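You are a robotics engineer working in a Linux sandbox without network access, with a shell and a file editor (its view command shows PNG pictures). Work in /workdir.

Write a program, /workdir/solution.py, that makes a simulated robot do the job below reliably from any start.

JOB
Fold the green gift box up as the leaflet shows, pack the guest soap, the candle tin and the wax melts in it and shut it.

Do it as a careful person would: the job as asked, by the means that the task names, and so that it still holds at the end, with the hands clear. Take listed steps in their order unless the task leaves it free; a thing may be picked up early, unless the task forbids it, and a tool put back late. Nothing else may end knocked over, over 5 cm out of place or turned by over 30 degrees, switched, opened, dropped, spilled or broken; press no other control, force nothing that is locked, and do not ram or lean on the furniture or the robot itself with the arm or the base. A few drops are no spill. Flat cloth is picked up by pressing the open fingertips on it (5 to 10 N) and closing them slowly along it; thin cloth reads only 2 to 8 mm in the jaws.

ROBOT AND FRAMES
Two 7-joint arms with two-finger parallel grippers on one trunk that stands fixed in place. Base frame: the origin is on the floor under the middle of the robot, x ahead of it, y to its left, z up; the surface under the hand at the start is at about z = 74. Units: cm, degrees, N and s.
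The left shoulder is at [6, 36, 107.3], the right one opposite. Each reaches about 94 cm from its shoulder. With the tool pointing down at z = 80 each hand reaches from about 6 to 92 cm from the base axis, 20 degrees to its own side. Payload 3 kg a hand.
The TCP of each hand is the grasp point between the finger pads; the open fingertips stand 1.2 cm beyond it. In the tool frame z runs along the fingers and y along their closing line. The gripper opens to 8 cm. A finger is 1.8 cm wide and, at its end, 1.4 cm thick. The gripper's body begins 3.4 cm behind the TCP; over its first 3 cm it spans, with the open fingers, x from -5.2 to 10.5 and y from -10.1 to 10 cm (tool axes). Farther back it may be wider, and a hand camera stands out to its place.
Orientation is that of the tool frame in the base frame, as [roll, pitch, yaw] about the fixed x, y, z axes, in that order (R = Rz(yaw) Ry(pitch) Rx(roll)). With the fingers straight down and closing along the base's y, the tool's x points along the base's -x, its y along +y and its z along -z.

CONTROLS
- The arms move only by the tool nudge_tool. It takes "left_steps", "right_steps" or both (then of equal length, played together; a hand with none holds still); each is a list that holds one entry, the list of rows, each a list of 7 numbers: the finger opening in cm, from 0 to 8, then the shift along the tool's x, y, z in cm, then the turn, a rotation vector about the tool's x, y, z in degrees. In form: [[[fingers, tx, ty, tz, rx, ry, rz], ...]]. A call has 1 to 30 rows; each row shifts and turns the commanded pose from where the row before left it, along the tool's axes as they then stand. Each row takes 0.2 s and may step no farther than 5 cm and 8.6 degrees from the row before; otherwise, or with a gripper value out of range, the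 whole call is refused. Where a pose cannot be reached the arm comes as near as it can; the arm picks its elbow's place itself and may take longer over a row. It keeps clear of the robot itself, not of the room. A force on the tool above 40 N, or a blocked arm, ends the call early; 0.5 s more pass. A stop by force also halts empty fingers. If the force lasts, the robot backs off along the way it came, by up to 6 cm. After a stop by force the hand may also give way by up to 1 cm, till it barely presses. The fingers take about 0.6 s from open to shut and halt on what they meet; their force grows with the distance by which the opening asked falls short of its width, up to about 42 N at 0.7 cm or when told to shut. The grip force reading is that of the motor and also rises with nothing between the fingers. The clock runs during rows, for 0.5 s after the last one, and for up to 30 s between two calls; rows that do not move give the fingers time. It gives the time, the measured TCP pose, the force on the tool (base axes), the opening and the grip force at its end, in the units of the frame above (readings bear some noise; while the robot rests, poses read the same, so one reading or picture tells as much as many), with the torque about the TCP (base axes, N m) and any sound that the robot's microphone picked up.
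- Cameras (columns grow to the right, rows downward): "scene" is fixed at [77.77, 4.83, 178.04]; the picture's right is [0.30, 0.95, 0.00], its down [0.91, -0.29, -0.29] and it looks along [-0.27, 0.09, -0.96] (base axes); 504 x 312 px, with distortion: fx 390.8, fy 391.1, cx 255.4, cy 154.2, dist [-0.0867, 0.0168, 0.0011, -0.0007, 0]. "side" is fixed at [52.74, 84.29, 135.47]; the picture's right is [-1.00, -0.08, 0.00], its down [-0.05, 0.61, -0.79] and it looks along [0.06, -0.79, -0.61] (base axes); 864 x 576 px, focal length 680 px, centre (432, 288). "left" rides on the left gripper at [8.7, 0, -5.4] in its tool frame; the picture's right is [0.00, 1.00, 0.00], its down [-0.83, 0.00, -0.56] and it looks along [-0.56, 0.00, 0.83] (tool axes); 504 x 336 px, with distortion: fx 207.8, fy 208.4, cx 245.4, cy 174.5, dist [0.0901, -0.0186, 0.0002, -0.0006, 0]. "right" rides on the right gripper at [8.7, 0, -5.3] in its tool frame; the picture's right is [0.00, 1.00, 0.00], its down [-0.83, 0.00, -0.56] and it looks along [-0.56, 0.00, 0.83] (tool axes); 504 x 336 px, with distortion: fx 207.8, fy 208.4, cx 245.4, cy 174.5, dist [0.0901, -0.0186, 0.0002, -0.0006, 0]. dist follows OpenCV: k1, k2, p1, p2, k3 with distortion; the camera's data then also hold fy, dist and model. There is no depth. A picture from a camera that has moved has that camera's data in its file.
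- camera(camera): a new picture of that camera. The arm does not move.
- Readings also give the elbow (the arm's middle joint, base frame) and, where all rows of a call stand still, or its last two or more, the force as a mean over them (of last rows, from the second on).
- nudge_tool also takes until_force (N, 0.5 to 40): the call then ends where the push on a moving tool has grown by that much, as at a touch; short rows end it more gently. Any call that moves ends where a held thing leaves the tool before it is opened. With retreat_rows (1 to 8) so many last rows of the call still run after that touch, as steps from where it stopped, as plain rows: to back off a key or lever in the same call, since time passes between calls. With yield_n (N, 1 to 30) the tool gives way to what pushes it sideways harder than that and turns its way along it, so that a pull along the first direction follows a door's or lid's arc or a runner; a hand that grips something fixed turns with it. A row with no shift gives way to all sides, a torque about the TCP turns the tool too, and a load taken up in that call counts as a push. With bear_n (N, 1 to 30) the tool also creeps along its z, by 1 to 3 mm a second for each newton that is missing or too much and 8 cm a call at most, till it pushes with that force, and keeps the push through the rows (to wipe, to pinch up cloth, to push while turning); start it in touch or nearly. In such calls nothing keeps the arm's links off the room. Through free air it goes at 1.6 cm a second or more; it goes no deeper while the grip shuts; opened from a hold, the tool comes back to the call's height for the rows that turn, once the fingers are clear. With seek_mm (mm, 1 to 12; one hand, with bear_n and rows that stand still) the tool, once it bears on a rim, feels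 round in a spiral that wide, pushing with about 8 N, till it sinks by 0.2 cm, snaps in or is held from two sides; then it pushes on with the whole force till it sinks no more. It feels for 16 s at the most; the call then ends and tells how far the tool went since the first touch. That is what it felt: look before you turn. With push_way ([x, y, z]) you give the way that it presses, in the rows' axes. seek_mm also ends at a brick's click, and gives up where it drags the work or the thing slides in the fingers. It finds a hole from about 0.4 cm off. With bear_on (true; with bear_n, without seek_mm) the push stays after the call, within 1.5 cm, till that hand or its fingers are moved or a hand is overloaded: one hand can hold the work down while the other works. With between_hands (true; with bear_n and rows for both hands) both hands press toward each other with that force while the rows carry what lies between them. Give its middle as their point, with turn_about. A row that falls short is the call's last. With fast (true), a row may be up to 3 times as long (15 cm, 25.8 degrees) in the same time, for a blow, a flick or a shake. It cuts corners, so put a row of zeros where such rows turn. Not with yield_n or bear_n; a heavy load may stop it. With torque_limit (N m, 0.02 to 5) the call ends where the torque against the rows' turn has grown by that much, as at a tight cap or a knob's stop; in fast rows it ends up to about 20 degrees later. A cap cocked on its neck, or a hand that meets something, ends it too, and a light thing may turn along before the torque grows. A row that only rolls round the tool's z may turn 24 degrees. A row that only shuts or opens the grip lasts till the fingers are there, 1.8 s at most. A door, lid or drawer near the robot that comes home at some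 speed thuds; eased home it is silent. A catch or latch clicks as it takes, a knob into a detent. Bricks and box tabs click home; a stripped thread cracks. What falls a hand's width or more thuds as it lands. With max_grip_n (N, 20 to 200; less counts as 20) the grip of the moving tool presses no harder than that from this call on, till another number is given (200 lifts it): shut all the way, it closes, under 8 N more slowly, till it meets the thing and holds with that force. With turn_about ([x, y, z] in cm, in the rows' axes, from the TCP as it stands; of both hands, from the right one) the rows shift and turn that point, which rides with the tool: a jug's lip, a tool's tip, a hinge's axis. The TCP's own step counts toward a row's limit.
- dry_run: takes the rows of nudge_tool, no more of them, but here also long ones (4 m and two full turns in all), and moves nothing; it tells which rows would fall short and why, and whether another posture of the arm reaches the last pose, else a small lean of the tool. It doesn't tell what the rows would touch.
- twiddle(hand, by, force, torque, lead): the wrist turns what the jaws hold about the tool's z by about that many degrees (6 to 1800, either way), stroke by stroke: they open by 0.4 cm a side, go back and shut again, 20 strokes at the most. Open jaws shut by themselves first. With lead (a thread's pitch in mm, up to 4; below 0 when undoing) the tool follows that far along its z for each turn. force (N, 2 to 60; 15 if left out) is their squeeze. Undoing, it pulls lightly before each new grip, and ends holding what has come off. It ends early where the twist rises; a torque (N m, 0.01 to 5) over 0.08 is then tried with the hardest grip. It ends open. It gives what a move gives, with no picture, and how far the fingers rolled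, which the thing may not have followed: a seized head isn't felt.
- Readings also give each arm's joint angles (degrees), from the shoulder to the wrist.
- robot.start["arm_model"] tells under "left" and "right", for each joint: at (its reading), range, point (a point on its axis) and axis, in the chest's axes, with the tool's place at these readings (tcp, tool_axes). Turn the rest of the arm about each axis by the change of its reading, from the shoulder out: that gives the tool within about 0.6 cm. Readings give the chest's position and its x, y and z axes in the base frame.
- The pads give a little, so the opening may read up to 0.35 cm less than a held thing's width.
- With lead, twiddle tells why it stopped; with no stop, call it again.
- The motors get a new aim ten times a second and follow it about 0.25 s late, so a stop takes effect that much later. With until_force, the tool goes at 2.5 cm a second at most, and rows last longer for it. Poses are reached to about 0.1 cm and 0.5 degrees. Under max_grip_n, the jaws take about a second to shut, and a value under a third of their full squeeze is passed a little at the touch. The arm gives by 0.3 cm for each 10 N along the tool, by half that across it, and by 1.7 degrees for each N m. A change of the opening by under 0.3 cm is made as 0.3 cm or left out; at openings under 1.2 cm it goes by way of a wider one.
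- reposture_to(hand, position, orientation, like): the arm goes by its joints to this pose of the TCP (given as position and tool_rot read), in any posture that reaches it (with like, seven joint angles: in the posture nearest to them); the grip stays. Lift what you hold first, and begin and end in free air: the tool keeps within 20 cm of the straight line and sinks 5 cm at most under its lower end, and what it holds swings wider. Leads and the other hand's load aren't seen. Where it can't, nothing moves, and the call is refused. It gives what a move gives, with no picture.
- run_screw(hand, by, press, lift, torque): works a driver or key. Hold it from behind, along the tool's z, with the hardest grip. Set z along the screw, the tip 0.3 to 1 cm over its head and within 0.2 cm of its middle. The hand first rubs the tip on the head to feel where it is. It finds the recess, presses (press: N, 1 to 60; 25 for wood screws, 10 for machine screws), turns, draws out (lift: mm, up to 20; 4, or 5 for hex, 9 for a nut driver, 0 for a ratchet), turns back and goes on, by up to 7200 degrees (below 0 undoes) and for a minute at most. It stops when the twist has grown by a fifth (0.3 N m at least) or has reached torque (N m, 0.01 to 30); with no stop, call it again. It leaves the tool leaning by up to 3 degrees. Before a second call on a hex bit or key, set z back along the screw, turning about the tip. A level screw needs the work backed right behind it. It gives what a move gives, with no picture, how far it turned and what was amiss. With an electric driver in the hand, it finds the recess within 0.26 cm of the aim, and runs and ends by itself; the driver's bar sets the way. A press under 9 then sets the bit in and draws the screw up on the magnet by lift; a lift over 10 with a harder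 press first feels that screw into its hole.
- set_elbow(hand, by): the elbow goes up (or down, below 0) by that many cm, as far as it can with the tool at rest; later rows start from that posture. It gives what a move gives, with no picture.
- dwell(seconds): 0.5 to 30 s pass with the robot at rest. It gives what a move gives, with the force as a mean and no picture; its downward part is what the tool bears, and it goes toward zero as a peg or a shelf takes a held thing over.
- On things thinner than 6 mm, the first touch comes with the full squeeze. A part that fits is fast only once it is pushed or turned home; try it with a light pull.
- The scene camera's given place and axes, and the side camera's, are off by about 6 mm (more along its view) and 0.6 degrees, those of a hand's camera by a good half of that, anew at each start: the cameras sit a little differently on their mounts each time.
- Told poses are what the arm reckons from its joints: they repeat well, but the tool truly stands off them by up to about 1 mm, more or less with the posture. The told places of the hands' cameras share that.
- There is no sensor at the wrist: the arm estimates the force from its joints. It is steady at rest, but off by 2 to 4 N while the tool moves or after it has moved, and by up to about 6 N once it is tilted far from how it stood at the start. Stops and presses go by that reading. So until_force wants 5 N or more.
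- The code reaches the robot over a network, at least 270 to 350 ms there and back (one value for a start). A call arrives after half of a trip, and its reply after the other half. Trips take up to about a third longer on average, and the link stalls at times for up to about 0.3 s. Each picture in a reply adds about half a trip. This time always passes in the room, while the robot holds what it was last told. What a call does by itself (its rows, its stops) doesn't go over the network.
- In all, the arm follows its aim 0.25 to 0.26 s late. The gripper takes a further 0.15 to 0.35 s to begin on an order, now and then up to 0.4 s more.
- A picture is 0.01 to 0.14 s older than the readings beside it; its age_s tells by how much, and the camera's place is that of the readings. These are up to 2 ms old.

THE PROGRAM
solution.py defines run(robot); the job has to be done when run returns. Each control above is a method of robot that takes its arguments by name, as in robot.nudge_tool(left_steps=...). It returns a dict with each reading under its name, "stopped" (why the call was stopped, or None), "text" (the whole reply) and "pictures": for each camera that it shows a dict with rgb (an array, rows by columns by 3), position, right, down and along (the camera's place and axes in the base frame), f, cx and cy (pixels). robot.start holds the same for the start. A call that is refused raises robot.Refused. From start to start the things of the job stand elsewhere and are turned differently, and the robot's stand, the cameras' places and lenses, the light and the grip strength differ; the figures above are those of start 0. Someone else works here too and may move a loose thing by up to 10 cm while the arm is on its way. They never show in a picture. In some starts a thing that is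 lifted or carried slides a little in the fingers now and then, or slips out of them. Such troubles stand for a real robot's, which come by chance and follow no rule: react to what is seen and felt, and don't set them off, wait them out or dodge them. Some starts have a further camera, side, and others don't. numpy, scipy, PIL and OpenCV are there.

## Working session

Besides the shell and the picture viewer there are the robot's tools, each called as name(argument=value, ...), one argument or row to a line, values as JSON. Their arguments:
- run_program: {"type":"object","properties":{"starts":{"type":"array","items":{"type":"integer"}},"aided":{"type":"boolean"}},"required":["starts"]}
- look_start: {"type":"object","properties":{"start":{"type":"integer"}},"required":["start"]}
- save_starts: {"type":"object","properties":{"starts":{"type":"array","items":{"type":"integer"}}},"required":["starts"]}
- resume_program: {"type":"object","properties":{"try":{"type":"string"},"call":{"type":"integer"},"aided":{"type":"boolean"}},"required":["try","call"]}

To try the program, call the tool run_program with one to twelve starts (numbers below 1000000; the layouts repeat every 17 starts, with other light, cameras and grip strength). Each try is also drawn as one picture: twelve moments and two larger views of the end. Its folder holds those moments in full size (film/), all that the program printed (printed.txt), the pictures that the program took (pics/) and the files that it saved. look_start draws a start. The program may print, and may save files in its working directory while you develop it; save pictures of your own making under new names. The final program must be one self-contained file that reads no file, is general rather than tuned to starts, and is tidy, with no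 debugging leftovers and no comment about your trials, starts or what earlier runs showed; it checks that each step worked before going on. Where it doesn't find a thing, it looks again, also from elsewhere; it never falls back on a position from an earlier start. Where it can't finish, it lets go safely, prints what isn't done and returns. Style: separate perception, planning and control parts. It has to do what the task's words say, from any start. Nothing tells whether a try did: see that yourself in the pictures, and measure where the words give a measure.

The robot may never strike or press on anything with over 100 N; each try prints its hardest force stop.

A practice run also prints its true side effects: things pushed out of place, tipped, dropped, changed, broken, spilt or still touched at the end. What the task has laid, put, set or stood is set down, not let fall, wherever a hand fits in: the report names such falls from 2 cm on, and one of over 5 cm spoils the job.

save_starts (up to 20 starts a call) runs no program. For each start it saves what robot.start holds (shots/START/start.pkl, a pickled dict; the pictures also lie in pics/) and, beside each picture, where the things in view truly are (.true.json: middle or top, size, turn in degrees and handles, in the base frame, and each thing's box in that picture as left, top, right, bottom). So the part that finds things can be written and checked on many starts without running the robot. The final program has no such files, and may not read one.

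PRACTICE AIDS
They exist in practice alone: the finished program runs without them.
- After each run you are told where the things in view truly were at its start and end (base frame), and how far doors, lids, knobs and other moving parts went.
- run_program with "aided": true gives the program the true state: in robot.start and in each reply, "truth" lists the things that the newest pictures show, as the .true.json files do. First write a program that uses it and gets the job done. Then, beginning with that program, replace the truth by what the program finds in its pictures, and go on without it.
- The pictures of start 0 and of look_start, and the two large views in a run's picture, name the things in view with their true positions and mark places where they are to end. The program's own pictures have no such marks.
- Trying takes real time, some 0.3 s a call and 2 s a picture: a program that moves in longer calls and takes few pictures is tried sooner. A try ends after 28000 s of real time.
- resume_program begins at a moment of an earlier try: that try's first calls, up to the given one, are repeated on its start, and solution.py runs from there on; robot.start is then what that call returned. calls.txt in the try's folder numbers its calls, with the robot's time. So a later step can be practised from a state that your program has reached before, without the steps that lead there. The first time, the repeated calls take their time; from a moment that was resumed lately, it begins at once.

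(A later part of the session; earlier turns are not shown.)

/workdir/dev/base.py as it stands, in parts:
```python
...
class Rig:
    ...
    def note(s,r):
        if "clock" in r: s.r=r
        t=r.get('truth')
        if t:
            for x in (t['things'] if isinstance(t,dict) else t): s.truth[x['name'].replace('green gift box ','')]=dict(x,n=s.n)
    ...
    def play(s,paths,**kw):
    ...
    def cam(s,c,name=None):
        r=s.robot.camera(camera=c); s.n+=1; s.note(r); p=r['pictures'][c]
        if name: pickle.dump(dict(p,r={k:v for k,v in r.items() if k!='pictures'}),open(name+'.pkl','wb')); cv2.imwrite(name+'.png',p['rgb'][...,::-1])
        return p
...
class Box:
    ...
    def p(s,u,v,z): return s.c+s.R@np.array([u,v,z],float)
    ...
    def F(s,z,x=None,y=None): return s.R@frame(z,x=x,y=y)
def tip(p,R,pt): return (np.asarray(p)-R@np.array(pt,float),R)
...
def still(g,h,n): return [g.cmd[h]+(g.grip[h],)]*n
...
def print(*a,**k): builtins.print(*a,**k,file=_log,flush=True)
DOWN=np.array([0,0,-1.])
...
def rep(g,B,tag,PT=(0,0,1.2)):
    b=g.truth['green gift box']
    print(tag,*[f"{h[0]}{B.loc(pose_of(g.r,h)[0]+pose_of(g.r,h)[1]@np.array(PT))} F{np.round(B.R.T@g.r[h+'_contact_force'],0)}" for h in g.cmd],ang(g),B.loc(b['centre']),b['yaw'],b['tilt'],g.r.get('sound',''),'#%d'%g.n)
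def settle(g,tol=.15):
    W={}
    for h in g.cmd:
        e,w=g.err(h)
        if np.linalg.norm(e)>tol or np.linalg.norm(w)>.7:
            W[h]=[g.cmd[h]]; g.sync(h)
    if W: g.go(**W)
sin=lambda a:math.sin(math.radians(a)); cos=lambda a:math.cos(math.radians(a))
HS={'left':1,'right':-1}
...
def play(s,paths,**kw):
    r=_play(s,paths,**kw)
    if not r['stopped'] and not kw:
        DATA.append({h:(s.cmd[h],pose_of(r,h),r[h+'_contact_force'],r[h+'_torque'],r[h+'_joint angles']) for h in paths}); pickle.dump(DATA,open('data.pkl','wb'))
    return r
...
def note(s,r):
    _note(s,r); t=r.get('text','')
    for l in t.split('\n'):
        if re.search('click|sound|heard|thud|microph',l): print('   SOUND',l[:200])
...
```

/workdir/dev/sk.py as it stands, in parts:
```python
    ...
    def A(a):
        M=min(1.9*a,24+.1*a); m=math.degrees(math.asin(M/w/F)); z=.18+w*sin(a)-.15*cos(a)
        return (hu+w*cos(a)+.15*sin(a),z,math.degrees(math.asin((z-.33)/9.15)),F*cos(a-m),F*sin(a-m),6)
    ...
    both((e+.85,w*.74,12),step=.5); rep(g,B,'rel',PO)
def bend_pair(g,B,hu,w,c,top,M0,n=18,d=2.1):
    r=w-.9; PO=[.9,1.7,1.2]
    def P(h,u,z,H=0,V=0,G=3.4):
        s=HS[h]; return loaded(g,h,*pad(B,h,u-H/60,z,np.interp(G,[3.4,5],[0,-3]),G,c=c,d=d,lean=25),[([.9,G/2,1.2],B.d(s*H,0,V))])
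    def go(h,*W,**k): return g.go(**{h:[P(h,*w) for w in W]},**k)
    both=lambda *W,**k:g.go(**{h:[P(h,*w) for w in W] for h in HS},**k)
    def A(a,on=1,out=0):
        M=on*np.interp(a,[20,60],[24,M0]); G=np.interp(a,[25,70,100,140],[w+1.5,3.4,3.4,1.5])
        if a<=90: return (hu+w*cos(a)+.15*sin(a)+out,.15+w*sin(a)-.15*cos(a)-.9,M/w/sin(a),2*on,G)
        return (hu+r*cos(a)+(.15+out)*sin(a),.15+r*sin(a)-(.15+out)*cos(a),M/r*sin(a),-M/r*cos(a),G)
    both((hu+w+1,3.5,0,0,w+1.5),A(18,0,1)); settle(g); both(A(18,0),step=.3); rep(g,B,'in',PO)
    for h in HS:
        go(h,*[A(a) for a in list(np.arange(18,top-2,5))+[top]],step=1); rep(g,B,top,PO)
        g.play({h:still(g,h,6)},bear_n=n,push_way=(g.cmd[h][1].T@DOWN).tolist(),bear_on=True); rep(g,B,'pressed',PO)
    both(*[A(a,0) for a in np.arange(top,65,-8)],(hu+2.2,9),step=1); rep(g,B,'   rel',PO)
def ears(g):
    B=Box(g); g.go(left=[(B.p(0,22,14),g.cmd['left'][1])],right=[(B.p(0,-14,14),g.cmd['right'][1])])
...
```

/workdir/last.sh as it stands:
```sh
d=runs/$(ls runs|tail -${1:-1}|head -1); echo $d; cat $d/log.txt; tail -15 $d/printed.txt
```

resume_program(
  try="049_start6",
  call=80,
  aided=true,
)

```text
start 6: the program ran to its end; ended at 319 s after 46 calls; force stops 0; side effects: gift set front is still touched; gift set inner is still touched; gift set roll is still touched; picture: runs/051_start6/film.png
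truly, at the start (base frame, cm): green gift box middle [58.0, -5.0, 74.1], turned -2.0 degrees; guest soap middle [44.0, -22.3, 75.1], turned -26.0 degrees; green gift box inside top [58.0, -4.8, 74.3], turned -2.0 degrees; candle tin middle [64.4, -35.8, 75.1], turned -15.0 degrees; wax melts middle [46.7, -32.6, 75.0], turned 111.0 degrees; green gift box back wall middle [58.5, 6.2, 74.1], turned to -0.0 degrees (shut 90.0, open 0.0); green gift box right back ear middle [69.1, 5.7, 74.1], turned to 0.0 degrees (shut 90.0, open 0.0); green gift box right side middle [68.7, -5.4, 74.1], turned to -0.0 degrees (shut 90.0, open 0.0); green gift box lid middle [58.9, 16.8, 74.1], turned to 0.0 degrees (shut 90.0, open 0.0); green gift box left back ear middle [47.8, 6.6, 74.1], turned to 0.0 degrees (shut 90.0, open 0.0); green gift box right lid wing middle [68.6, 16.7, 74.1], turned to 0.0 degrees (shut 90.0, open 0.0); green gift box left side middle [47.4, -4.5, 74.1], turned to -0.0 degrees (shut 90.0, open 0.0); green gift box left lid wing middle [49.3, 17.6, 74.1], turned to 0.0 degrees (shut 90.0, open 0.0); green gift box front wall middle [57.5, -16.2, 74.1], turned to -0.0 degrees (shut 90.0, open 0.0); gift box leaflet middle [89.5, 11.9, 87.3], turned -103.0 degrees; green gift box right front ear middle [68.2, -16.7, 74.1], turned to -0.0 degrees (shut 90.0, open 0.0)
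truly, at the end (base frame, cm): green gift box middle [50.4, 4.8, 74.1], turned 7.0 degrees; guest soap middle [43.9, -22.3, 75.1], turned -25.0 degrees; green gift box inside top [50.3, 4.9, 74.3], turned 7.0 degrees; candle tin middle [64.4, -35.8, 75.1], turned -15.0 degrees; wax melts middle [46.7, -32.6, 75.0], turned 111.0 degrees; green gift box front wall middle [51.3, -3.8, 76.7], turned to 90.1 degrees (shut 90.0, open 0.0); green gift box inner wall middle [51.3, -3.2, 76.9], turned to 108.8 degrees (shut 90.0, open 0.0); green gift box wall top middle [51.3, -3.5, 79.3], turned to 71.4 degrees (shut 90.0, open 0.0); green gift box left front ear middle [46.1, -4.1, 76.7], turned to 89.7 degrees (shut 90.0, open 0.0); green gift box right front ear middle [56.5, -2.9, 76.7], turned to 89.7 degrees (shut 90.0, open 0.0); green gift box lid flap middle [47.0, 34.2, 76.2], turned to 99.3 degrees (shut 90.0, open 0.0); green gift box left side middle [42.2, 3.8, 76.7], turned to 88.4 degrees (shut 90.0, open 0.0); green gift box right side middle [58.5, 5.7, 76.7], turned to 88.8 degrees (shut 90.0, open 0.0); green gift box lid middle [47.9, 26.5, 74.1], turned to 0.0 degrees (shut 90.0, open 0.0); green gift box left lid wing middle [40.4, 25.9, 76.1], turned to 95.5 degrees (shut 90.0, open 0.0); green gift box right lid wing middle [55.0, 27.6, 76.0], turned to 103.2 degrees (shut 90.0, open 0.0)
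truly, parts that move: green gift box back wall turns from 90 (shut) to 0 (open) degrees: -0 at the start, -0 to -0 on the way, 0 at the end; green gift box right back ear turns from 90 (shut) to 0 (open) degrees: 0 at the start, 0 to 93.8 on the way, 89.1 at the end; green gift box right side turns from 90 (shut) to 0 (open) degrees: -0 at the start, -0 to 89 on the way, 88.8 at the end; green gift box lid turns from 90 (shut) to 0 (open) degrees: 0 at the start, 0 to 0 on the way, 0 at the end; green gift box left back ear turns from 90 (shut) to 0 (open) degrees: 0 at the start, 0 to 96.1 on the way, 90.9 at the end; green gift box right lid wing turns from 90 (shut) to 0 (open) degrees: 0 at the start, 0 to 103.2 on the way, 103.2 at the end; green gift box left side turns from 90 (shut) to 0 (open) degrees: -0 at the start, -0 to 88.4 on the way, 88.4 at the end; green gift box left lid wing turns from 90 (shut) to 0 (open) degrees: 0 at the start, 0 to 95.5 on the way, 95.5 at the end
```

```bash
cd /workdir; sh last.sh | sed -E 's/ (LBE|LFE|RBE|RFE)=[0-9-]+\??//g; s/ [A-Z]+=[0-9-]+\?//g' | cut -c1-220
```

```text
runs/051_start6
sq l[-0.15 30.05  0.21] F[-1. 17.  5.] r[ -0.14 -15.1    0.23] F[  2. -19.   5.] LLW=96 LS=75 RLW=103 RS=85 [-0.11 -0.09  0.2 ] 7.0 0  #6
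sq 30.1 l[-0.18 30.05  0.21] F[-2. 22.  6.] r[ -0.17 -15.09   0.22] F[  2. -23.   5.] LLW=96 LS=75 RLW=103 RS=85 [-0.1   0.01  0.2 ] 7.0 0  #7
11 30.1 [23. 25.] l[-0.19 30.03  0.66] F[-1. 22.  2.] r[ -0.22 -14.94   0.85] F[  1. -24.   5.] IW=7 LLW=96 LS=75 LF=11 RLW=103 RS=85 WT=6 [-0.2   0.02  0.2 ] 7.0 0  #8
22 30.4 [21. 24.] l[-0.08 29.84  1.14] F[-1. 21.  4.] r[ -0.2  -14.63   1.5 ] F[ -0. -22.  10.] IW=14 LLW=96 LS=75 LF=23 RLW=103 RS=85 WT=12 [-0.1   0.01  0.2 ] 7.0 0  #9
33 30.8 [22. 21.] l[-0.08 29.49  1.62] F[ 0. 21.  8.] r[ -0.17 -14.11   2.04] F[  3. -18.  12.] IW=26 LLW=96 LS=75 LF=35 RLW=103 RS=85 WT=14 [-0.1   0.01  0.2 ] 7.0 0  #10
44 30.9 [20. 22.] l[-0.08 29.01  1.97] F[-2. 17. 11.] r[ -0.2  -13.46   2.45] F[  2. -16.  16.] IW=42 LLW=96 LS=75 LF=47 RLW=103 RS=85 WT=11 [-0.1   0.01  0.2 ] 7.0 0  #11
rel l[ 0.02 31.01  8.09] F[0. 2. 0.] r[  0.06 -15.99   7.93] F[-1.  1. -1.] IW=17 LLW=96 LS=75 LF=20 RLW=103 RS=85 [-0.17  0.22  0.2 ] 7.0 0  #12
held l[0.01 9.02 0.34] F[-5.  3. 19.] r[  0.18 -16.24   7.95] F[-1.  0. -1.] IW=17 LS=75 RS=85 [0.  0.  0.1] 7.0 0  #16
up l[0.02 6.01 0.34] F[-3.  2. 20.] r[-0.01 -8.81  7.49] F[-0. -1. -1.] FW=82 IW=25 LS=75 RS=85 WT=5 [0.11 0.09 0.1 ] 7.0 0  #18
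rel l[0.02 6.01 0.34] F[-4.  3. 21.] r[  0.02 -15.13   7.54] F[ 0. -0.  0.] FW=41 IW=19 LS=75 RS=85 WT=2 [0.11 0.09 0.1 ] 7.0 0  #19
held l[0.04 8.76 5.06] F[-2. -1. 14.] r[ -0.1  -12.37   8.66] F[-0. -0.  0.] FW=39 IW=19 LS=84 RS=87 WT=1 [-0.37  0.25  0.1 ] 7.0 0  #24
rolled l[0.1  8.66 5.  ] F[-1. -1. 15.] r[ 0.04 -6.88  2.99] F[1. 2. 4.] FW=87 IW=77 LS=85 RS=87 WT=53 [-0.46  0.36  0.1 ] 7.0 0  #26
pre l[0.6  8.34 4.97] F[-0. -1. 16.] r[ 0.06 -7.05  1.04] F[-8. -3. 26.] FW=89 IW=92 LS=86 RS=87 WT=53 [0.  0.  0.1] 7.0 0  #28
      3.58 4.8
lift l[0.59 8.37 5.01] F[-1. -1. 15.] r[ 0.04 -7.04  1.06] F[-5. -4. 20.] FW=88 IW=91 LS=86 RS=87 WT=53 [0.  0.  0.1] 7.0 0  #29
      3.62 5.3
shut l[0.58 8.36 4.93] F[-1. -0. 14.] r[ 0.05 -8.15  1.  ] F[-3.  3. 16.] FW=90 IW=120 LS=88 RS=88 WT=60 [0.01 0.1  0.1 ] 7.0 0  #30
      0.9 34.9
press l[0.57 8.36 4.9 ] F[-1. -2. 15.] r[ 0.09 -8.03  0.9 ] F[-7. -3. 28.] FW=90 IW=107 LS=88 RS=88 WT=69 [0.01 0.1  0.1 ] 7.0 0  #32
      1.31 0.4
open l[0.49 8.35 4.91] F[-2. -0. 15.] r[-0.03 -8.27  0.91] F[-4.  1. 18.] FW=87 IW=64 LS=87 RS=89 WT=72 [0.01 0.1  0.1 ] 7.0 0  #34
165 l[-0.1  26.06  1.22] F[1. 1. 5.] r[-0.01 -8.63  0.9 ] F[-0. -2.  7.] FW=90 IW=109 LLW=96 LS=88 LF=162 RLW=103 RS=89 WT=71 [ 0.06 -0.31  0.2 ] 7.0 0  #42
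pressed l[-0.06 25.99  0.72] F[-1. -1. 15.] r[-0.02 -8.6   0.9 ] F[ 0. -1.  7.] FW=90 IW=109 LLW=96 LS=88 LF=172 RLW=103 RS=89 WT=71 [ 0.06 -0.31  0.1 ] 7.0 0  #43
rel l[-0.08 31.39  8.48] F[-1.  1.  1.] r[-0.05 -8.55  0.92] F[ 1. -1.  7.] FW=90 IW=109 LLW=96 LS=88 LF=99 RLW=103 RS=89 WT=71 [ 0.17 -0.22  0.1 ] 7.0 0  #45
```

```bash
cd /workdir; cat > last.sh <<'E'
d=$(ls -d runs/* | tail -1); echo $d; sed -E 's/ (LBE|LFE|RBE|RFE)=(8[5-9]|9[0-5])\??//g; s/ [A-Z]+=[0-9-]+\?//g; s/\. /,/g; s/  +/ /g; s/\[ /[/g' $d/log.txt | cut -c1-240
E
cat > dev/e4.py <<'E'
def run(robot):
    g=Rig(robot); B=Box(g); h='right'
    def P(v,z,L,G=5.3):
        R=B.F([0,sin(L),-cos(L)],x=[-1,0,0]); return tip(B.p(0,v,z),R,[0,max(G,.96)/2,1.2])+(G,)
    def rp(t): rep(g,B,t,[0,g.grip[h]/2,1.2]); print('     ',g.r['right_grip_width'],g.r['right_grip_force'])
    g.go(right=[P(-17,12,12),P(-17.5,7.2,12)]); settle(g)
    g.go(right=[P(*w) for w in ((-10,7.5,12),(-8,7.6,12),(-6.6,7.2,12),(-6.2,6.3,12))],step=.6); rp('over')
    for w in ((-6.5,5.7,8,4),(-6.6,5,4,2.8),(-6.6,4.3,0,2.3),(-6.3,3.9,0,2.6),(-5.4,3.0,0,3.5),(-5.6,1.8,0,3.3),(-6.4,1.4,0,2.4),(-7.2,1.4,0,1.6),(-7.87,1.4,0,0)):
        g.go(right=[P(*w)]*2,step=.4); rp(w)
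    g.go(right=[P(-7.5,1.4,0,1.3)]*3); rp('loose')
    r=g.play({h:still(g,h,6)},bear_n=20); rp('bear'); print(r['text'])
    g.go(right=[P(-7.5,2.5,0,1.3)]); settle(g); g.go(right=[P(-4.3,2.5,0,8)]*3); rp('open')
E
cat dev/base.py dev/sk.py dev/e4.py > solution.py
```

```text
(no output)
```

resume_program(
  try="051_start6",
  call=104,
  aided=true,
)

```text
start 6: the program ran to its end; ended at 275 s after 16 calls; force stops 0; side effects: gift set right back ear is still touched; gift set left back ear is still touched; picture: runs/052_start6/film.png
truly, at the start (base frame, cm): green gift box middle [58.0, -5.0, 74.1], turned -2.0 degrees; guest soap middle [44.0, -22.3, 75.1], turned -26.0 degrees; green gift box inside top [58.0, -4.8, 74.3], turned -2.0 degrees; candle tin middle [64.4, -35.8, 75.1], turned -15.0 degrees; wax melts middle [46.7, -32.6, 75.0], turned 111.0 degrees; green gift box back wall middle [58.5, 6.2, 74.1], turned to -0.0 degrees (shut 90.0, open 0.0); green gift box right back ear middle [69.1, 5.7, 74.1], turned to 0.0 degrees (shut 90.0, open 0.0); green gift box right side middle [68.7, -5.4, 74.1], turned to -0.0 degrees (shut 90.0, open 0.0); green gift box lid middle [58.9, 16.8, 74.1], turned to 0.0 degrees (shut 90.0, open 0.0); green gift box left back ear middle [47.8, 6.6, 74.1], turned to 0.0 degrees (shut 90.0, open 0.0); green gift box right lid wing middle [68.6, 16.7, 74.1], turned to 0.0 degrees (shut 90.0, open 0.0); green gift box left side middle [47.4, -4.5, 74.1], turned to -0.0 degrees (shut 90.0, open 0.0); green gift box left lid wing middle [49.3, 17.6, 74.1], turned to 0.0 degrees (shut 90.0, open 0.0); green gift box front wall middle [57.5, -16.2, 74.1], turned to -0.0 degrees (shut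 90.0, open 0.0); gift box leaflet middle [89.5, 11.9, 87.3], turned -103.0 degrees; green gift box right front ear middle [68.2, -16.7, 74.1], turned to -0.0 degrees (shut 90.0, open 0.0)
truly, at the end (base frame, cm): green gift box middle [50.3, 4.8, 74.1], turned 7.0 degrees; guest soap middle [43.9, -22.3, 75.1], turned -25.0 degrees; green gift box inside top [50.3, 5.0, 74.3], turned 7.0 degrees; candle tin middle [64.4, -35.8, 75.1], turned -15.0 degrees; wax melts middle [46.7, -32.6, 75.0], turned 111.0 degrees; green gift box inner wall middle [51.5, -4.7, 79.8], turned to 64.2 degrees (shut 90.0, open 0.0); green gift box front wall middle [51.6, -5.4, 76.1], turned to 51.4 degrees (shut 90.0, open 0.0); green gift box wall top middle [51.8, -6.9, 78.4], turned to 37.7 degrees (shut 90.0, open 0.0); green gift box left front ear middle [46.1, -4.2, 76.8], turned to 88.3 degrees (shut 90.0, open 0.0); green gift box right front ear middle [56.6, -2.9, 76.7], turned to 88.0 degrees (shut 90.0, open 0.0); green gift box right back ear middle [54.6, 13.7, 76.7], turned to 89.6 degrees (shut 90.0, open 0.0); green gift box back wall middle [48.9, 15.9, 74.1], turned to 0.0 degrees (shut 90.0, open 0.0); green gift box left back ear middle [43.9, 12.3, 76.8], turned to 91.5 degrees (shut 90.0, open 0.0); green gift box right side middle [58.4, 5.8, 76.7], turned to 89.4 degrees (shut 90.0, open 0.0); green gift box left side middle [42.1, 3.8, 76.7], turned to 87.4 degrees (shut 90.0, open 0.0); green gift box lid middle [47.6, 26.5, 74.1], turned to -0.0 degrees (shut 90.0, open 0.0)
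truly, parts that move: green gift box back wall turns from 90 (shut) to 0 (open) degrees: -0 at the start, -0 to 2.1 on the way, 0 at the end; green gift box right back ear turns from 90 (shut) to 0 (open) degrees: 0 at the start, 0 to 93.5 on the way, 89.6 at the end; green gift box right side turns from 90 (shut) to 0 (open) degrees: -0 at the start, -0 to 89.4 on the way, 89.4 at the end; green gift box lid turns from 90 (shut) to 0 (open) degrees: 0 at the start, -0.1 to 0 on the way, -0 at the end; green gift box left back ear turns from 90 (shut) to 0 (open) degrees: 0 at the start, 0 to 95.1 on the way, 91.5 at the end; green gift box right lid wing turns from 90 (shut) to 0 (open) degrees: 0 at the start, 0 to 103.2 on the way, 103.2 at the end; green gift box left side turns from 90 (shut) to 0 (open) degrees: -0 at the start, -0 to 88.3 on the way, 87.4 at the end; green gift box left lid wing turns from 90 (shut) to 0 (open) degrees: 0 at the start, 0 to 95.5 on the way, 95.5 at the end
```

```bash
cd /workdir; sh last.sh | head -50
```

```text
runs/052_start6
over l[3.07 8.44 5.08] F[-1,-1,14.] r[0.07 -6.27 6.44] F[-0,-3, 4.] FW=91 IW=40 LFE=96 LS=84 RFE=100 RS=87 WT=34 [-0.07 0.21 0.1 ] 7.0 0 #2
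 5.25 0.1
(-6.5, 5.7, 8, 4) l[2.43 8.45 5.06] F[-2,-1,15.] r[0.07 -6.38 6, ] F[-1, 2, 7.] FW=88 IW=42 LS=84 RS=88 WT=44 [-0.07 0.21 0.1 ] 7.0 0 #3
 3.97 1.3
(-6.6, 5, 4, 2.8) l[1.84 8.44 5.06] F[-2,-1,15.] r[0.08 -6.41 5.34] F[-2, 1, 8.] FW=86 IW=43 LS=85 RS=87 WT=61 [-0.07 0.21 0.1 ] 7.0 0 #4
 2.82 0.9
(-6.6, 4.3, 0, 2.3) l[1.69 8.48 5.02] F[-1,-1,14.] r[0.06 -6.4 4.7 ] F[-1, 2,10.] FW=88 IW=60 LS=86 RS=87 WT=62 [-0.07 0.21 0.1 ] 7.0 0 #5
 2.34 1.3
(-6.3, 3.9, 0, 2.6) l[1.84 8.48 5.02] F[-1,-0,14.] r[0.11 -6.16 4.24] F[-0, 2, 7.] FW=88 IW=66 LS=86 RS=87 WT=64 [-0.07 0.21 0.1 ] 7.0 0 #6
 2.62 0.2
(-5.4, 3.0, 0, 3.5) l[2.28 8.48 5.02] F[-1,-1,14.] r[0.07 -5.21 3.15] F[-2, 1, 4.] FW=88 IW=72 LS=86 RS=87 WT=63 [-0.07 0.21 0.1 ] 7.0 0 #7
 3.55 0.2
(-5.6, 1.8, 0, 3.3) l[2.18 8.48 5.01] F[-1,-1,15.] r[0.03 -5.46 1.92] F[-0, 2, 3.] FW=88 IW=86 LS=87 RS=87 WT=62 [-0.07 0.21 0.1 ] 7.0 0 #8
 3.26 1.2
(-6.4, 1.4, 0, 2.4) l[1.72 8.49 4.99] F[-1,-1,15.] r[0.03 -6.27 1.52] F[-1, 4, 2.] FW=89 IW=98 LS=87 RS=87 WT=62 [-0.07 0.21 0.1 ] 7.0 0 #9
 2.4 0.9
(-7.2, 1.4, 0, 1.6) l[1.31 8.48 4.97] F[-1,-1,14.] r[0.02 -7.07 1.37] F[-1, 5,-1.] FW=90 IW=108 LS=88 RS=88 WT=64 [0.02 0.2 0.1 ] 7.0 0 #10
 1.44 2.4
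(-7.87, 1.4, 0, 0) l[0.49 8.48 4.95] F[-1,-2,15.] r[0.01 -8.19 1.32] F[-0, 6,-0.] FW=90 IW=115 LS=88 RS=88 WT=65 [0.01 0.1 0.2 ] 7.0 0 #11
 0.9 34.9
loose l[1.13 8.51 4.94] F[-2,-2,15.] r[-0.04 -7.43 1.39] F[-1, 4,-0.] FW=90 IW=114 LS=88 RS=88 WT=60 [0.01 0.1 0.2 ] 7.0 0 #12
 1.34 1.3
bear l[1.14 8.51 4.93] F[-0, 0,14.] r[0.14 -7.37 0.91] F[-5, 1,18.] FW=90 IW=105 LS=88 RS=88 WT=69 [0.01 0.1 0.1 ] 7.0 0 #13
 1.34 1.1
clock: 271.1
left_position: [49.7, 13.55, 80.09]
left_tool_rot: [179.1, 12.1, 96.9]
left_contact_force: [-0.3, 0.1, 14.1]
left_mean force: [-0.31, -1.13, 13.97]
left_still pressing with: 15
left_torque: [0.0, -0.25, 0.15]
left_grip_width: 6.78
left_grip_force: 0.0
left_joint angles: [21.4, 21.1, 7.3, 140.7, 32.6, 12.7, -86.4]
left_elbow: [23.29, 28.1, 133.9]
right_position: [51.41, -3.15, 76.11]
right_tool_rot: [179.8, 0.5, -172.9]
right_contact_force: [-5.5, 0.1, 18.5]
right_mean force: [-5.28, 0.59, 15.79]
right_torque: [-0.09, -0.14, 0.12]
right_grip_width: 1.34
right_grip_force: 1.1
right_joint angles: [36.4, 34.1, -0.5, 123.0, 0.5, 22.4, 28.5]
right_elbow: [25.8, -21.5, 128.8]
right joints allow a turn about the tool's z of: [40.0, -280.0]
chest position: [-0.06, 0.01, 107.3]
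chest axes: [[1.0, 0.0, 0.0006], [0.0, 1.0, 0.0], [-0.0006, 0.0, 1.0]]
stops so far: 1, the hardest at 40 N
open l[4.43 8.54 4.94] F[-1,-1,13.] r[0, -4.32 2.55] F[0,2,0.] FW=51 IW=64 LS=87 RS=89 WT=38 [0, 0, 0.1] 7.0 0 #16
```

```bash
cd /workdir; python - <<'E'
s=open('dev/e4.py').read()
s=s.replace("    g.go(right=[P(-17,12,12)","""    for G in (6.5,6,5.5,5):
        g.play({'left':[g.cmd['left']+(G,)]*4},bear_n=15,push_way=(g.cmd['left'][1].T@DOWN).tolist(),bear_on=True); rep(g,B,G); print(g.r['left_grip_width'],g.r['left_grip_force'])
    B=Box(g)
    g.go(right=[P(-17,12,12)""").replace("; print(r['text'])","")
open('dev/e4.py','w').write(s)
E
cat dev/base.py dev/sk.py dev/e4.py > solution.py
```

```text
(no output)
```

resume_program(
  try="051_start6",
  call=104,
  aided=true,
)

```text
start 6: the program ran to its end; ended at 284 s after 20 calls; force stops 0; side effects: gift set right back ear is still touched; picture: runs/053_start6/film.png
truly, at the start (base frame, cm): green gift box middle [58.0, -5.0, 74.1], turned -2.0 degrees; guest soap middle [44.0, -22.3, 75.1], turned -26.0 degrees; green gift box inside top [58.0, -4.8, 74.3], turned -2.0 degrees; candle tin middle [64.4, -35.8, 75.1], turned -15.0 degrees; wax melts middle [46.7, -32.6, 75.0], turned 111.0 degrees; green gift box back wall middle [58.5, 6.2, 74.1], turned to -0.0 degrees (shut 90.0, open 0.0); green gift box right back ear middle [69.1, 5.7, 74.1], turned to 0.0 degrees (shut 90.0, open 0.0); green gift box right side middle [68.7, -5.4, 74.1], turned to -0.0 degrees (shut 90.0, open 0.0); green gift box lid middle [58.9, 16.8, 74.1], turned to 0.0 degrees (shut 90.0, open 0.0); green gift box left back ear middle [47.8, 6.6, 74.1], turned to 0.0 degrees (shut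 90.0, open 0.0); green gift box right lid wing middle [68.6, 16.7, 74.1], turned to 0.0 degrees (shut 90.0, open 0.0); green gift box left side middle [47.4, -4.5, 74.1], turned to -0.0 degrees (shut 90.0, open 0.0); green gift box left lid wing middle [49.3, 17.6, 74.1], turned to 0.0 degrees (shut 90.0, open 0.0); green gift box front wall middle [57.5, -16.2, 74.1], turned to -0.0 degrees (shut 90.0, open 0.0); gift box leaflet middle [89.5, 11.9, 87.3], turned -103.0 degrees; green gift box right front ear middle [68.2, -16.7, 74.1], turned to -0.0 degrees (shut 90.0, open 0.0)
truly, at the end (base frame, cm): green gift box middle [50.0, 4.8, 74.1], turned 7.0 degrees; green gift box inside top [50.0, 5.0, 74.3], turned 7.0 degrees; candle tin middle [64.4, -35.8, 75.1], turned -15.0 degrees; wax melts middle [46.7, -32.6, 75.0], turned 111.0 degrees; green gift box inner wall middle [51.0, -3.1, 76.9], turned to 106.3 degrees (shut 90.0, open 0.0); green gift box front wall middle [51.1, -3.8, 76.7], turned to 89.7 degrees (shut 90.0, open 0.0); green gift box wall top middle [51.1, -3.5, 79.3], turned to 72.5 degrees (shut 90.0, open 0.0); green gift box right front ear middle [56.2, -2.8, 76.6], turned to 89.6 degrees (shut 90.0, open 0.0); green gift box left front ear middle [45.8, -4.1, 76.7], turned to 89.6 degrees (shut 90.0, open 0.0); green gift box right back ear middle [54.2, 13.7, 76.6], turned to 91.0 degrees (shut 90.0, open 0.0); green gift box back wall middle [48.6, 15.9, 74.1], turned to 0.0 degrees (shut 90.0, open 0.0); green gift box left back ear middle [43.6, 12.4, 76.7], turned to 90.7 degrees (shut 90.0, open 0.0); green gift box right side middle [58.0, 5.8, 76.7], turned to 91.9 degrees (shut 90.0, open 0.0); green gift box left side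 middle [41.8, 3.8, 76.7], turned to 88.4 degrees (shut 90.0, open 0.0); green gift box lid middle [47.2, 26.5, 74.2], turned to -0.0 degrees (shut 90.0, open 0.0); green gift box right lid wing middle [54.4, 27.7, 76.0], turned to 103.1 degrees (shut 90.0, open 0.0)
truly, parts that move: green gift box back wall turns from 90 (shut) to 0 (open) degrees: -0 at the start, -0 to -0 on the way, 0 at the end; green gift box right back ear turns from 90 (shut) to 0 (open) degrees: 0 at the start, 0 to 92.3 on the way, 91 at the end; green gift box right side turns from 90 (shut) to 0 (open) degrees: -0 at the start, -0 to 92 on the way, 91.9 at the end; green gift box lid turns from 90 (shut) to 0 (open) degrees: 0 at the start, 0 to 0 on the way, -0 at the end; green gift box left back ear turns from 90 (shut) to 0 (open) degrees: 0 at the start, 0 to 92.4 on the way, 90.7 at the end; green gift box right lid wing turns from 90 (shut) to 0 (open) degrees: 0 at the start, 0 to 103.1 on the way, 103.1 at the end; green gift box left side turns from 90 (shut) to 0 (open) degrees: -0 at the start, -0 to 89.4 on the way, 88.4 at the end; green gift box left lid wing turns from 90 (shut) to 0 (open) degrees: 0 at the start, 0 to 0 on the way, 0 at the end
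```

```bash
cd /workdir; sh last.sh | head -50
```

```text
runs/053_start6
6.5 l[0.38 8.5 4.9 ] F[-2,-1,13.] r[0.25 -12.61 8.64] F[-0,-0, 0.] FW=39 IW=19 LS=87 RS=90 WT=1 [0, 0, 0.1] 7.0 0 #1
6.34 0.1
6 l[0.42 8.51 4.7 ] F[-2, 1,13.] r[0.26 -12.6 8.64] F[-0,-0, 0.] FW=39 IW=19 LS=89 RS=92 WT=1 [0, 0, 0.1] 7.0 0 #2
5.95 0.0
5.5 l[0.54 8.49 4.57] F[-1, 0,15.] r[0.25 -12.61 8.64] F[-0,-0, 0.] FW=39 IW=19 LS=89 RS=92 WT=1 [-0.1 0.01 0.1 ] 7.0 0 #3
5.5 0.1
5 l[0.6 8.49 4.54] F[1,-0,15.] r[0.26 -12.61 8.64] F[-0,-0, 0.] FW=39 IW=19 LS=86 RS=92 WT=1 [-0.3 0.04 0.1 ] 7.0 0 #4
5.02 0.6
over l[3.55 8.43 4.59] F[1,-1,14.] r[0.06 -6.27 6.37] F[-1,-5, 2.] FW=90 IW=40 LS=86 RS=92 WT=36 [0, 0, 0.1] 7.0 0 #6
 5.25 0.1
(-6.5, 5.7, 8, 4) l[2.89 8.44 4.57] F[1,-0,14.] r[0.06 -6.39 5.94] F[-0, 1, 6.] FW=88 IW=43 LS=86 RS=92 WT=46 [0, 0, 0.1] 7.0 0 #7
 4.0 1.1
(-6.6, 5, 4, 2.8) l[2.29 8.45 4.56] F[1,-0,14.] r[0.06 -6.47 5.24] F[0,1,5.] FW=85 IW=42 LS=86 RS=92 WT=64 [0, 0, 0.1] 7.0 0 #8
 2.82 0.6
(-6.6, 4.3, 0, 2.3) l[2.04 8.45 4.55] F[1,-0,14.] r[0.07 -6.63 4.68] F[-2,-3, 9.] FW=87 IW=51 LS=87 RS=92 WT=71 [0, 0, 0.1] 7.0 0 #9
 2.4 3.0
(-6.3, 3.9, 0, 2.6) l[2.21 8.45 4.57] F[1,-0,14.] r[0.12 -6.28 4.2 ] F[2,-1, 8.] FW=88 IW=51 LS=88 RS=92 WT=76 [0, 0, 0.1] 7.0 0 #10
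 2.72 1.9
(-5.4, 3.0, 0, 3.5) l[2.66 8.46 4.58] F[1,-0,14.] r[0.04 -5.34 3.13] F[1,-0, 5.] FW=89 IW=54 LS=88 RS=92 WT=79 [0, 0, 0.1] 7.0 0 #11
 3.49 0.8
(-5.6, 1.8, 0, 3.3) l[2.55 8.47 4.58] F[1, 0,14.] r[0.04 -5.53 1.94] F[1,-1, 6.] FW=89 IW=65 LS=88 RS=92 WT=81 [-0.1 0.01 0.1 ] 7.0 0 #12
 3.23 2.0
(-6.4, 1.4, 0, 2.4) l[2.11 8.46 4.56] F[1, 0,14.] r[0.05 -6.28 1.48] F[0,3,5.] FW=90 IW=76 LS=89 RS=92 WT=86 [-0.07 0.21 0.1 ] 7.0 0 #13
 2.21 1.1
(-7.2, 1.4, 0, 1.6) l[1.68 8.44 4.55] F[0,-0,14.] r[0.04 -7.1 1.42] F[2,5,3.] FW=89 IW=88 LS=88 RS=92 WT=79 [0, 0, 0.1] 7.0 0 #14
 1.79 11.9
(-7.87, 1.4, 0, 0) l[0.86 8.43 4.54] F[-0, 0,14.] r[0.05 -8.26 1.44] F[0,3,3.] FW=90 IW=110 LS=88 RS=92 WT=70 [0, 0, 0.1] 7.0 0 #15
 0.93 35.7
loose l[1.51 8.46 4.54] F[-1,-0,14.] r[0.05 -7.46 1.35] F[1, 2,-0.] FW=90 IW=109 LS=88 RS=92 WT=70 [0, 0, 0.2] 7.0 0 #16
 1.31 0.1
bear l[1.52 8.46 4.52] F[-1, 1,15.] r[0.04 -7.43 0.89] F[-6,-3,19.] FW=90 IW=106 LS=88 RS=92 WT=72 [0, 0, 0.1] 7.0 0 #17
 1.34 0.6
open l[4.88 8.44 4.61] F[-2, 1,15.] r[0.06 -4.34 2.55] F[0,1,0.] FW=90 IW=106 LS=88 RS=92 WT=72 [0, 0, 0.1] 7.0 0 #20
 7.94 0.0
```

```bash
cd /workdir; python - <<'E'
s=open('dev/sk.py').read()
s=s.replace("def bend_pair(g,B,hu,w,c,top,M0,n=18,d=2.1):","def bend_pair(g,B,hu,w,c,top,M0,n=18,d=2.1,holds=(0,)):")
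s=s.replace("    both(*[A(a,0) for a in np.arange(top,65,-8)],(hu+2.2,9),step=1); rep(g,B,'   rel',PO)\n","""    for k,t in enumerate(holds):
        if k:
            both(*[A(a) for a in np.arange(70,top+1,5)],step=1)
            for h in HS: g.play({h:still(g,h,6)},bear_n=n,push_way=(g.cmd[h][1].T@DOWN).tolist(),bear_on=True)
        for _ in range(t//10): g.n+=1; g.note(g.robot.dwell(seconds=10))
        rep(g,B,'held %d'%t,PO)
        both(*[A(a,0) for a in np.arange(top,65,-8)],step=1); settle(g); rep(g,B,'   rel',PO)
    both((hu+2.2,9),step=1)
""")
open('dev/sk.py','w').write(s)
E
cat > dev/e4.py <<'E'
def run(robot):
    g=Rig(robot); B=Box(g); bend_pair(g,B,8.15,5,-2,135,20,20,holds=(10,0,30,60)); g.cam('side','s1')
E
cat dev/base.py dev/sk.py dev/e4.py > solution.py
```

```text
(no output)
```

resume_program(
  try="049_start6",
  call=36,
  aided=true,
)

```text
start 6: the program ran to its end; ended at 259 s after 35 calls; force stops 1, the hardest at 40 N; side effects: none; picture: runs/054_start6/film.png
truly, at the start (base frame, cm): green gift box middle [58.0, -5.0, 74.1], turned -2.0 degrees; guest soap middle [44.0, -22.3, 75.1], turned -26.0 degrees; green gift box inside top [58.0, -4.8, 74.3], turned -2.0 degrees; candle tin middle [64.4, -35.8, 75.1], turned -15.0 degrees; wax melts middle [46.7, -32.6, 75.0], turned 111.0 degrees; green gift box back wall middle [58.5, 6.2, 74.1], turned to -0.0 degrees (shut 90.0, open 0.0); green gift box right back ear middle [69.1, 5.7, 74.1], turned to 0.0 degrees (shut 90.0, open 0.0); green gift box right side middle [68.7, -5.4, 74.1], turned to -0.0 degrees (shut 90.0, open 0.0); green gift box lid middle [58.9, 16.8, 74.1], turned to 0.0 degrees (shut 90.0, open 0.0); green gift box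 left back ear middle [47.8, 6.6, 74.1], turned to 0.0 degrees (shut 90.0, open 0.0); green gift box right lid wing middle [68.6, 16.7, 74.1], turned to 0.0 degrees (shut 90.0, open 0.0); green gift box left side middle [47.4, -4.5, 74.1], turned to -0.0 degrees (shut 90.0, open 0.0); green gift box left lid wing middle [49.3, 17.6, 74.1], turned to 0.0 degrees (shut 90.0, open 0.0); green gift box front wall middle [57.5, -16.2, 74.1], turned to -0.0 degrees (shut 90.0, open 0.0); gift box leaflet middle [89.5, 11.9, 87.3], turned -103.0 degrees; green gift box right front ear middle [68.2, -16.7, 74.1], turned to -0.0 degrees (shut 90.0, open 0.0)
truly, at the end (base frame, cm): green gift box middle [49.8, 4.4, 74.2], turned 12.0 degrees; guest soap middle [43.9, -22.3, 75.1], turned -25.0 degrees; green gift box inside top [49.7, 4.6, 74.3], turned 12.0 degrees; candle tin middle [64.4, -35.8, 75.1], turned -15.0 degrees; wax melts middle [46.7, -32.6, 75.0], turned 111.0 degrees; green gift box right side middle [57.8, 6.2, 76.7], turned to 88.4 degrees (shut 90.0, open 0.0); green gift box left side middle [42.1, 2.7, 76.6], turned to 97.2 degrees (shut 90.0, open 0.0); green gift box left front ear middle [42.4, -7.9, 76.9], turned to -44.2 degrees (shut 90.0, open 0.0); green gift box right front ear middle [60.9, -4.6, 76.6], turned to -13.5 degrees (shut 90.0, open 0.0); green gift box right back ear middle [56.0, 17.1, 76.6], turned to -13.3 degrees (shut 90.0, open 0.0); green gift box left back ear middle [38.0, 12.4, 76.9], turned to -44.5 degrees (shut 90.0, open 0.0); green gift box front wall middle [52.2, -6.5, 74.2], turned to 0.0 degrees (shut 90.0, open 0.0); green gift box wall top middle [52.8, -9.3, 74.2], turned to -0.0 degrees (shut 90.0, open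 0.0); green gift box back wall middle [47.4, 15.3, 74.1], turned to -0.0 degrees (shut 90.0, open 0.0); green gift box inner wall middle [53.4, -12.0, 74.2], turned to 0.0 degrees (shut 90.0, open 0.0); green gift box right lid wing middle [52.1, 27.6, 76.0], turned to 103.1 degrees (shut 90.0, open 0.0)
truly, parts that move: green gift box back wall turns from 90 (shut) to 0 (open) degrees: -0 at the start, -0 to 1.2 on the way, -0 at the end; green gift box right back ear turns from 90 (shut) to 0 (open) degrees: 0 at the start, -30.8 to 0 on the way, -13.3 at the end; green gift box right side turns from 90 (shut) to 0 (open) degrees: -0 at the start, -0 to 148.5 on the way, 88.4 at the end; green gift box lid turns from 90 (shut) to 0 (open) degrees: 0 at the start, 0 to 0 on the way, 0 at the end; green gift box left back ear turns from 90 (shut) to 0 (open) degrees: 0 at the start, -77.6 to 0 on the way, -44.5 at the end; green gift box right lid wing turns from 90 (shut) to 0 (open) degrees: 0 at the start, 0 to 172 on the way, 103.1 at the end; green gift box left side turns from 90 (shut) to 0 (open) degrees: -0 at the start, -0 to 162.1 on the way, 97.2 at the end; green gift box left lid wing turns from 90 (shut) to 0 (open) degrees: 0 at the start, 0 to 172 on the way, 95.6 at the end
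```

```bash
cd /workdir; sh last.sh | head -50
```

```text
runs/054_start6
in l[11.45 0.09 0.7 ] F[1,-0, 1.] r[-11.4 -4.09 0.72] F[-1, 2,-2.] LS=17 RLW=103 RS=14 [0, 0, 0.2] 5.0 0 #2
135 l[5.97 0.09 3.15] F[1,1,5.] r[-11.58 -4.09 0.72] F[-3, 1,-1.] LS=18 RLW=103 RS=134 [-0.3 0.03 0.1 ] 5.0 0 #3
pressed l[6.19 0.05 2.38] F[1, 0,16.] r[-11.58 -4.09 0.72] F[-2, 1,-2.] LS=18 RBE=-7 RFE=-7 RLW=103 RS=141 [-0.3 0.03 0.1 ] 5.0 0 #4
135 l[6.31 0.11 1.95] F[1, 3,24.] r[-6.06 -4.15 3.31] F[-1, 1, 5.] LS=134 RBE=-29 RFE=-29 RLW=103 RS=148 [0.01 0.1 0.1 ] 6.0 0 #5
pressed l[6.31 0.12 1.96] F[1, 2,20.] r[-5.98 -4.14 2.69] F[-3, 0,17.] LBE=-8 LFE=-8 LS=141 RBE=-30 RFE=-28 RLW=103 RS=148 [0.01 0.1 0.1 ] 6.0 0 #6
held 10 l[6.31 0.11 1.95] F[1, 2,20.] r[-5.86 -4.16 1.88] F[-0, 1,19.] LBE=-43 LFE=-43 LS=152 RBE=-31 RFE=-28 RLW=103 RS=148 [0.01 0.1 0.1 ] 6.0 0 #7
 rel l[9.86 0.02 3.71] F[-1,-1, 0.] r[-9.95 -4.09 3.88] F[1, 2,-2.] LBE=-20 LFE=-20 LS=90 RBE=-12 RFE=-14 RLW=103 RS=82 [-0.19 0.12 0.2 ] 6.0 0 #9
held 0 l[5.92 -0.1 1.92] F[0, 0,20.] r[-5.84 -4.1 2.41] F[-1, 3,18.] LBE=-29 LFE=-29 LS=149 RBE=-26 RFE=-24 RLW=103 RS=146 [-0.6 0.05 0.1 ] 7.0 0 #12
 rel l[9.98 0.23 3.73] F[-1, 0,-0.] r[-9.98 -4.13 3.89] F[0, 1,-0.] LBE=-20 LFE=-19 LS=90 RBE=-11 RFE=-14 RLW=103 RS=85 [-0.79 0.17 0.2 ] 8.0 0 #14
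held 30 l[6.05 0.11 1.85] F[-3, 1,19.] r[-5.71 -4.14 1.36] F[1,-1,20.] LBE=-77 LFE=-77 LS=162 RBE=-28 RFE=-28 RLW=103 RS=148 [-0.49 0.14 0.1 ] 11.0 0 #20
 rel l[9.83 0.1 3.78] F[-2,-0,-1.] r[-9.9 -4.04 3.96] F[0, 2,-1.] LBE=-44 LFE=-44 LS=97 RBE=-11 RFE=-14 RLW=103 RS=85 [-0.79 0.17 0.2 ] 10.0 0 #22
held 60 l[5.81 -0.1 1.9 ] F[-4, 1,19.] r[-5.71 -4.16 1.45] F[3, 1,19.] LBE=-78 LFE=-77 LS=162 RBE=-23 RFE=-22 RLW=103 RS=145 [-0.9 0.08 0.1 ] 13.0 0 #31
 rel l[9.86 0.18 3.97] F[-1,-1, 1.] r[-10.01 -4.11 3.9 ] F[2, 0,-1.] LBE=-44 LFE=-44 LS=97 RBE=-13 RFE=-14 RLW=103 RS=88 [-0.89 0.18 0.2 ] 12.0 0 #33
```

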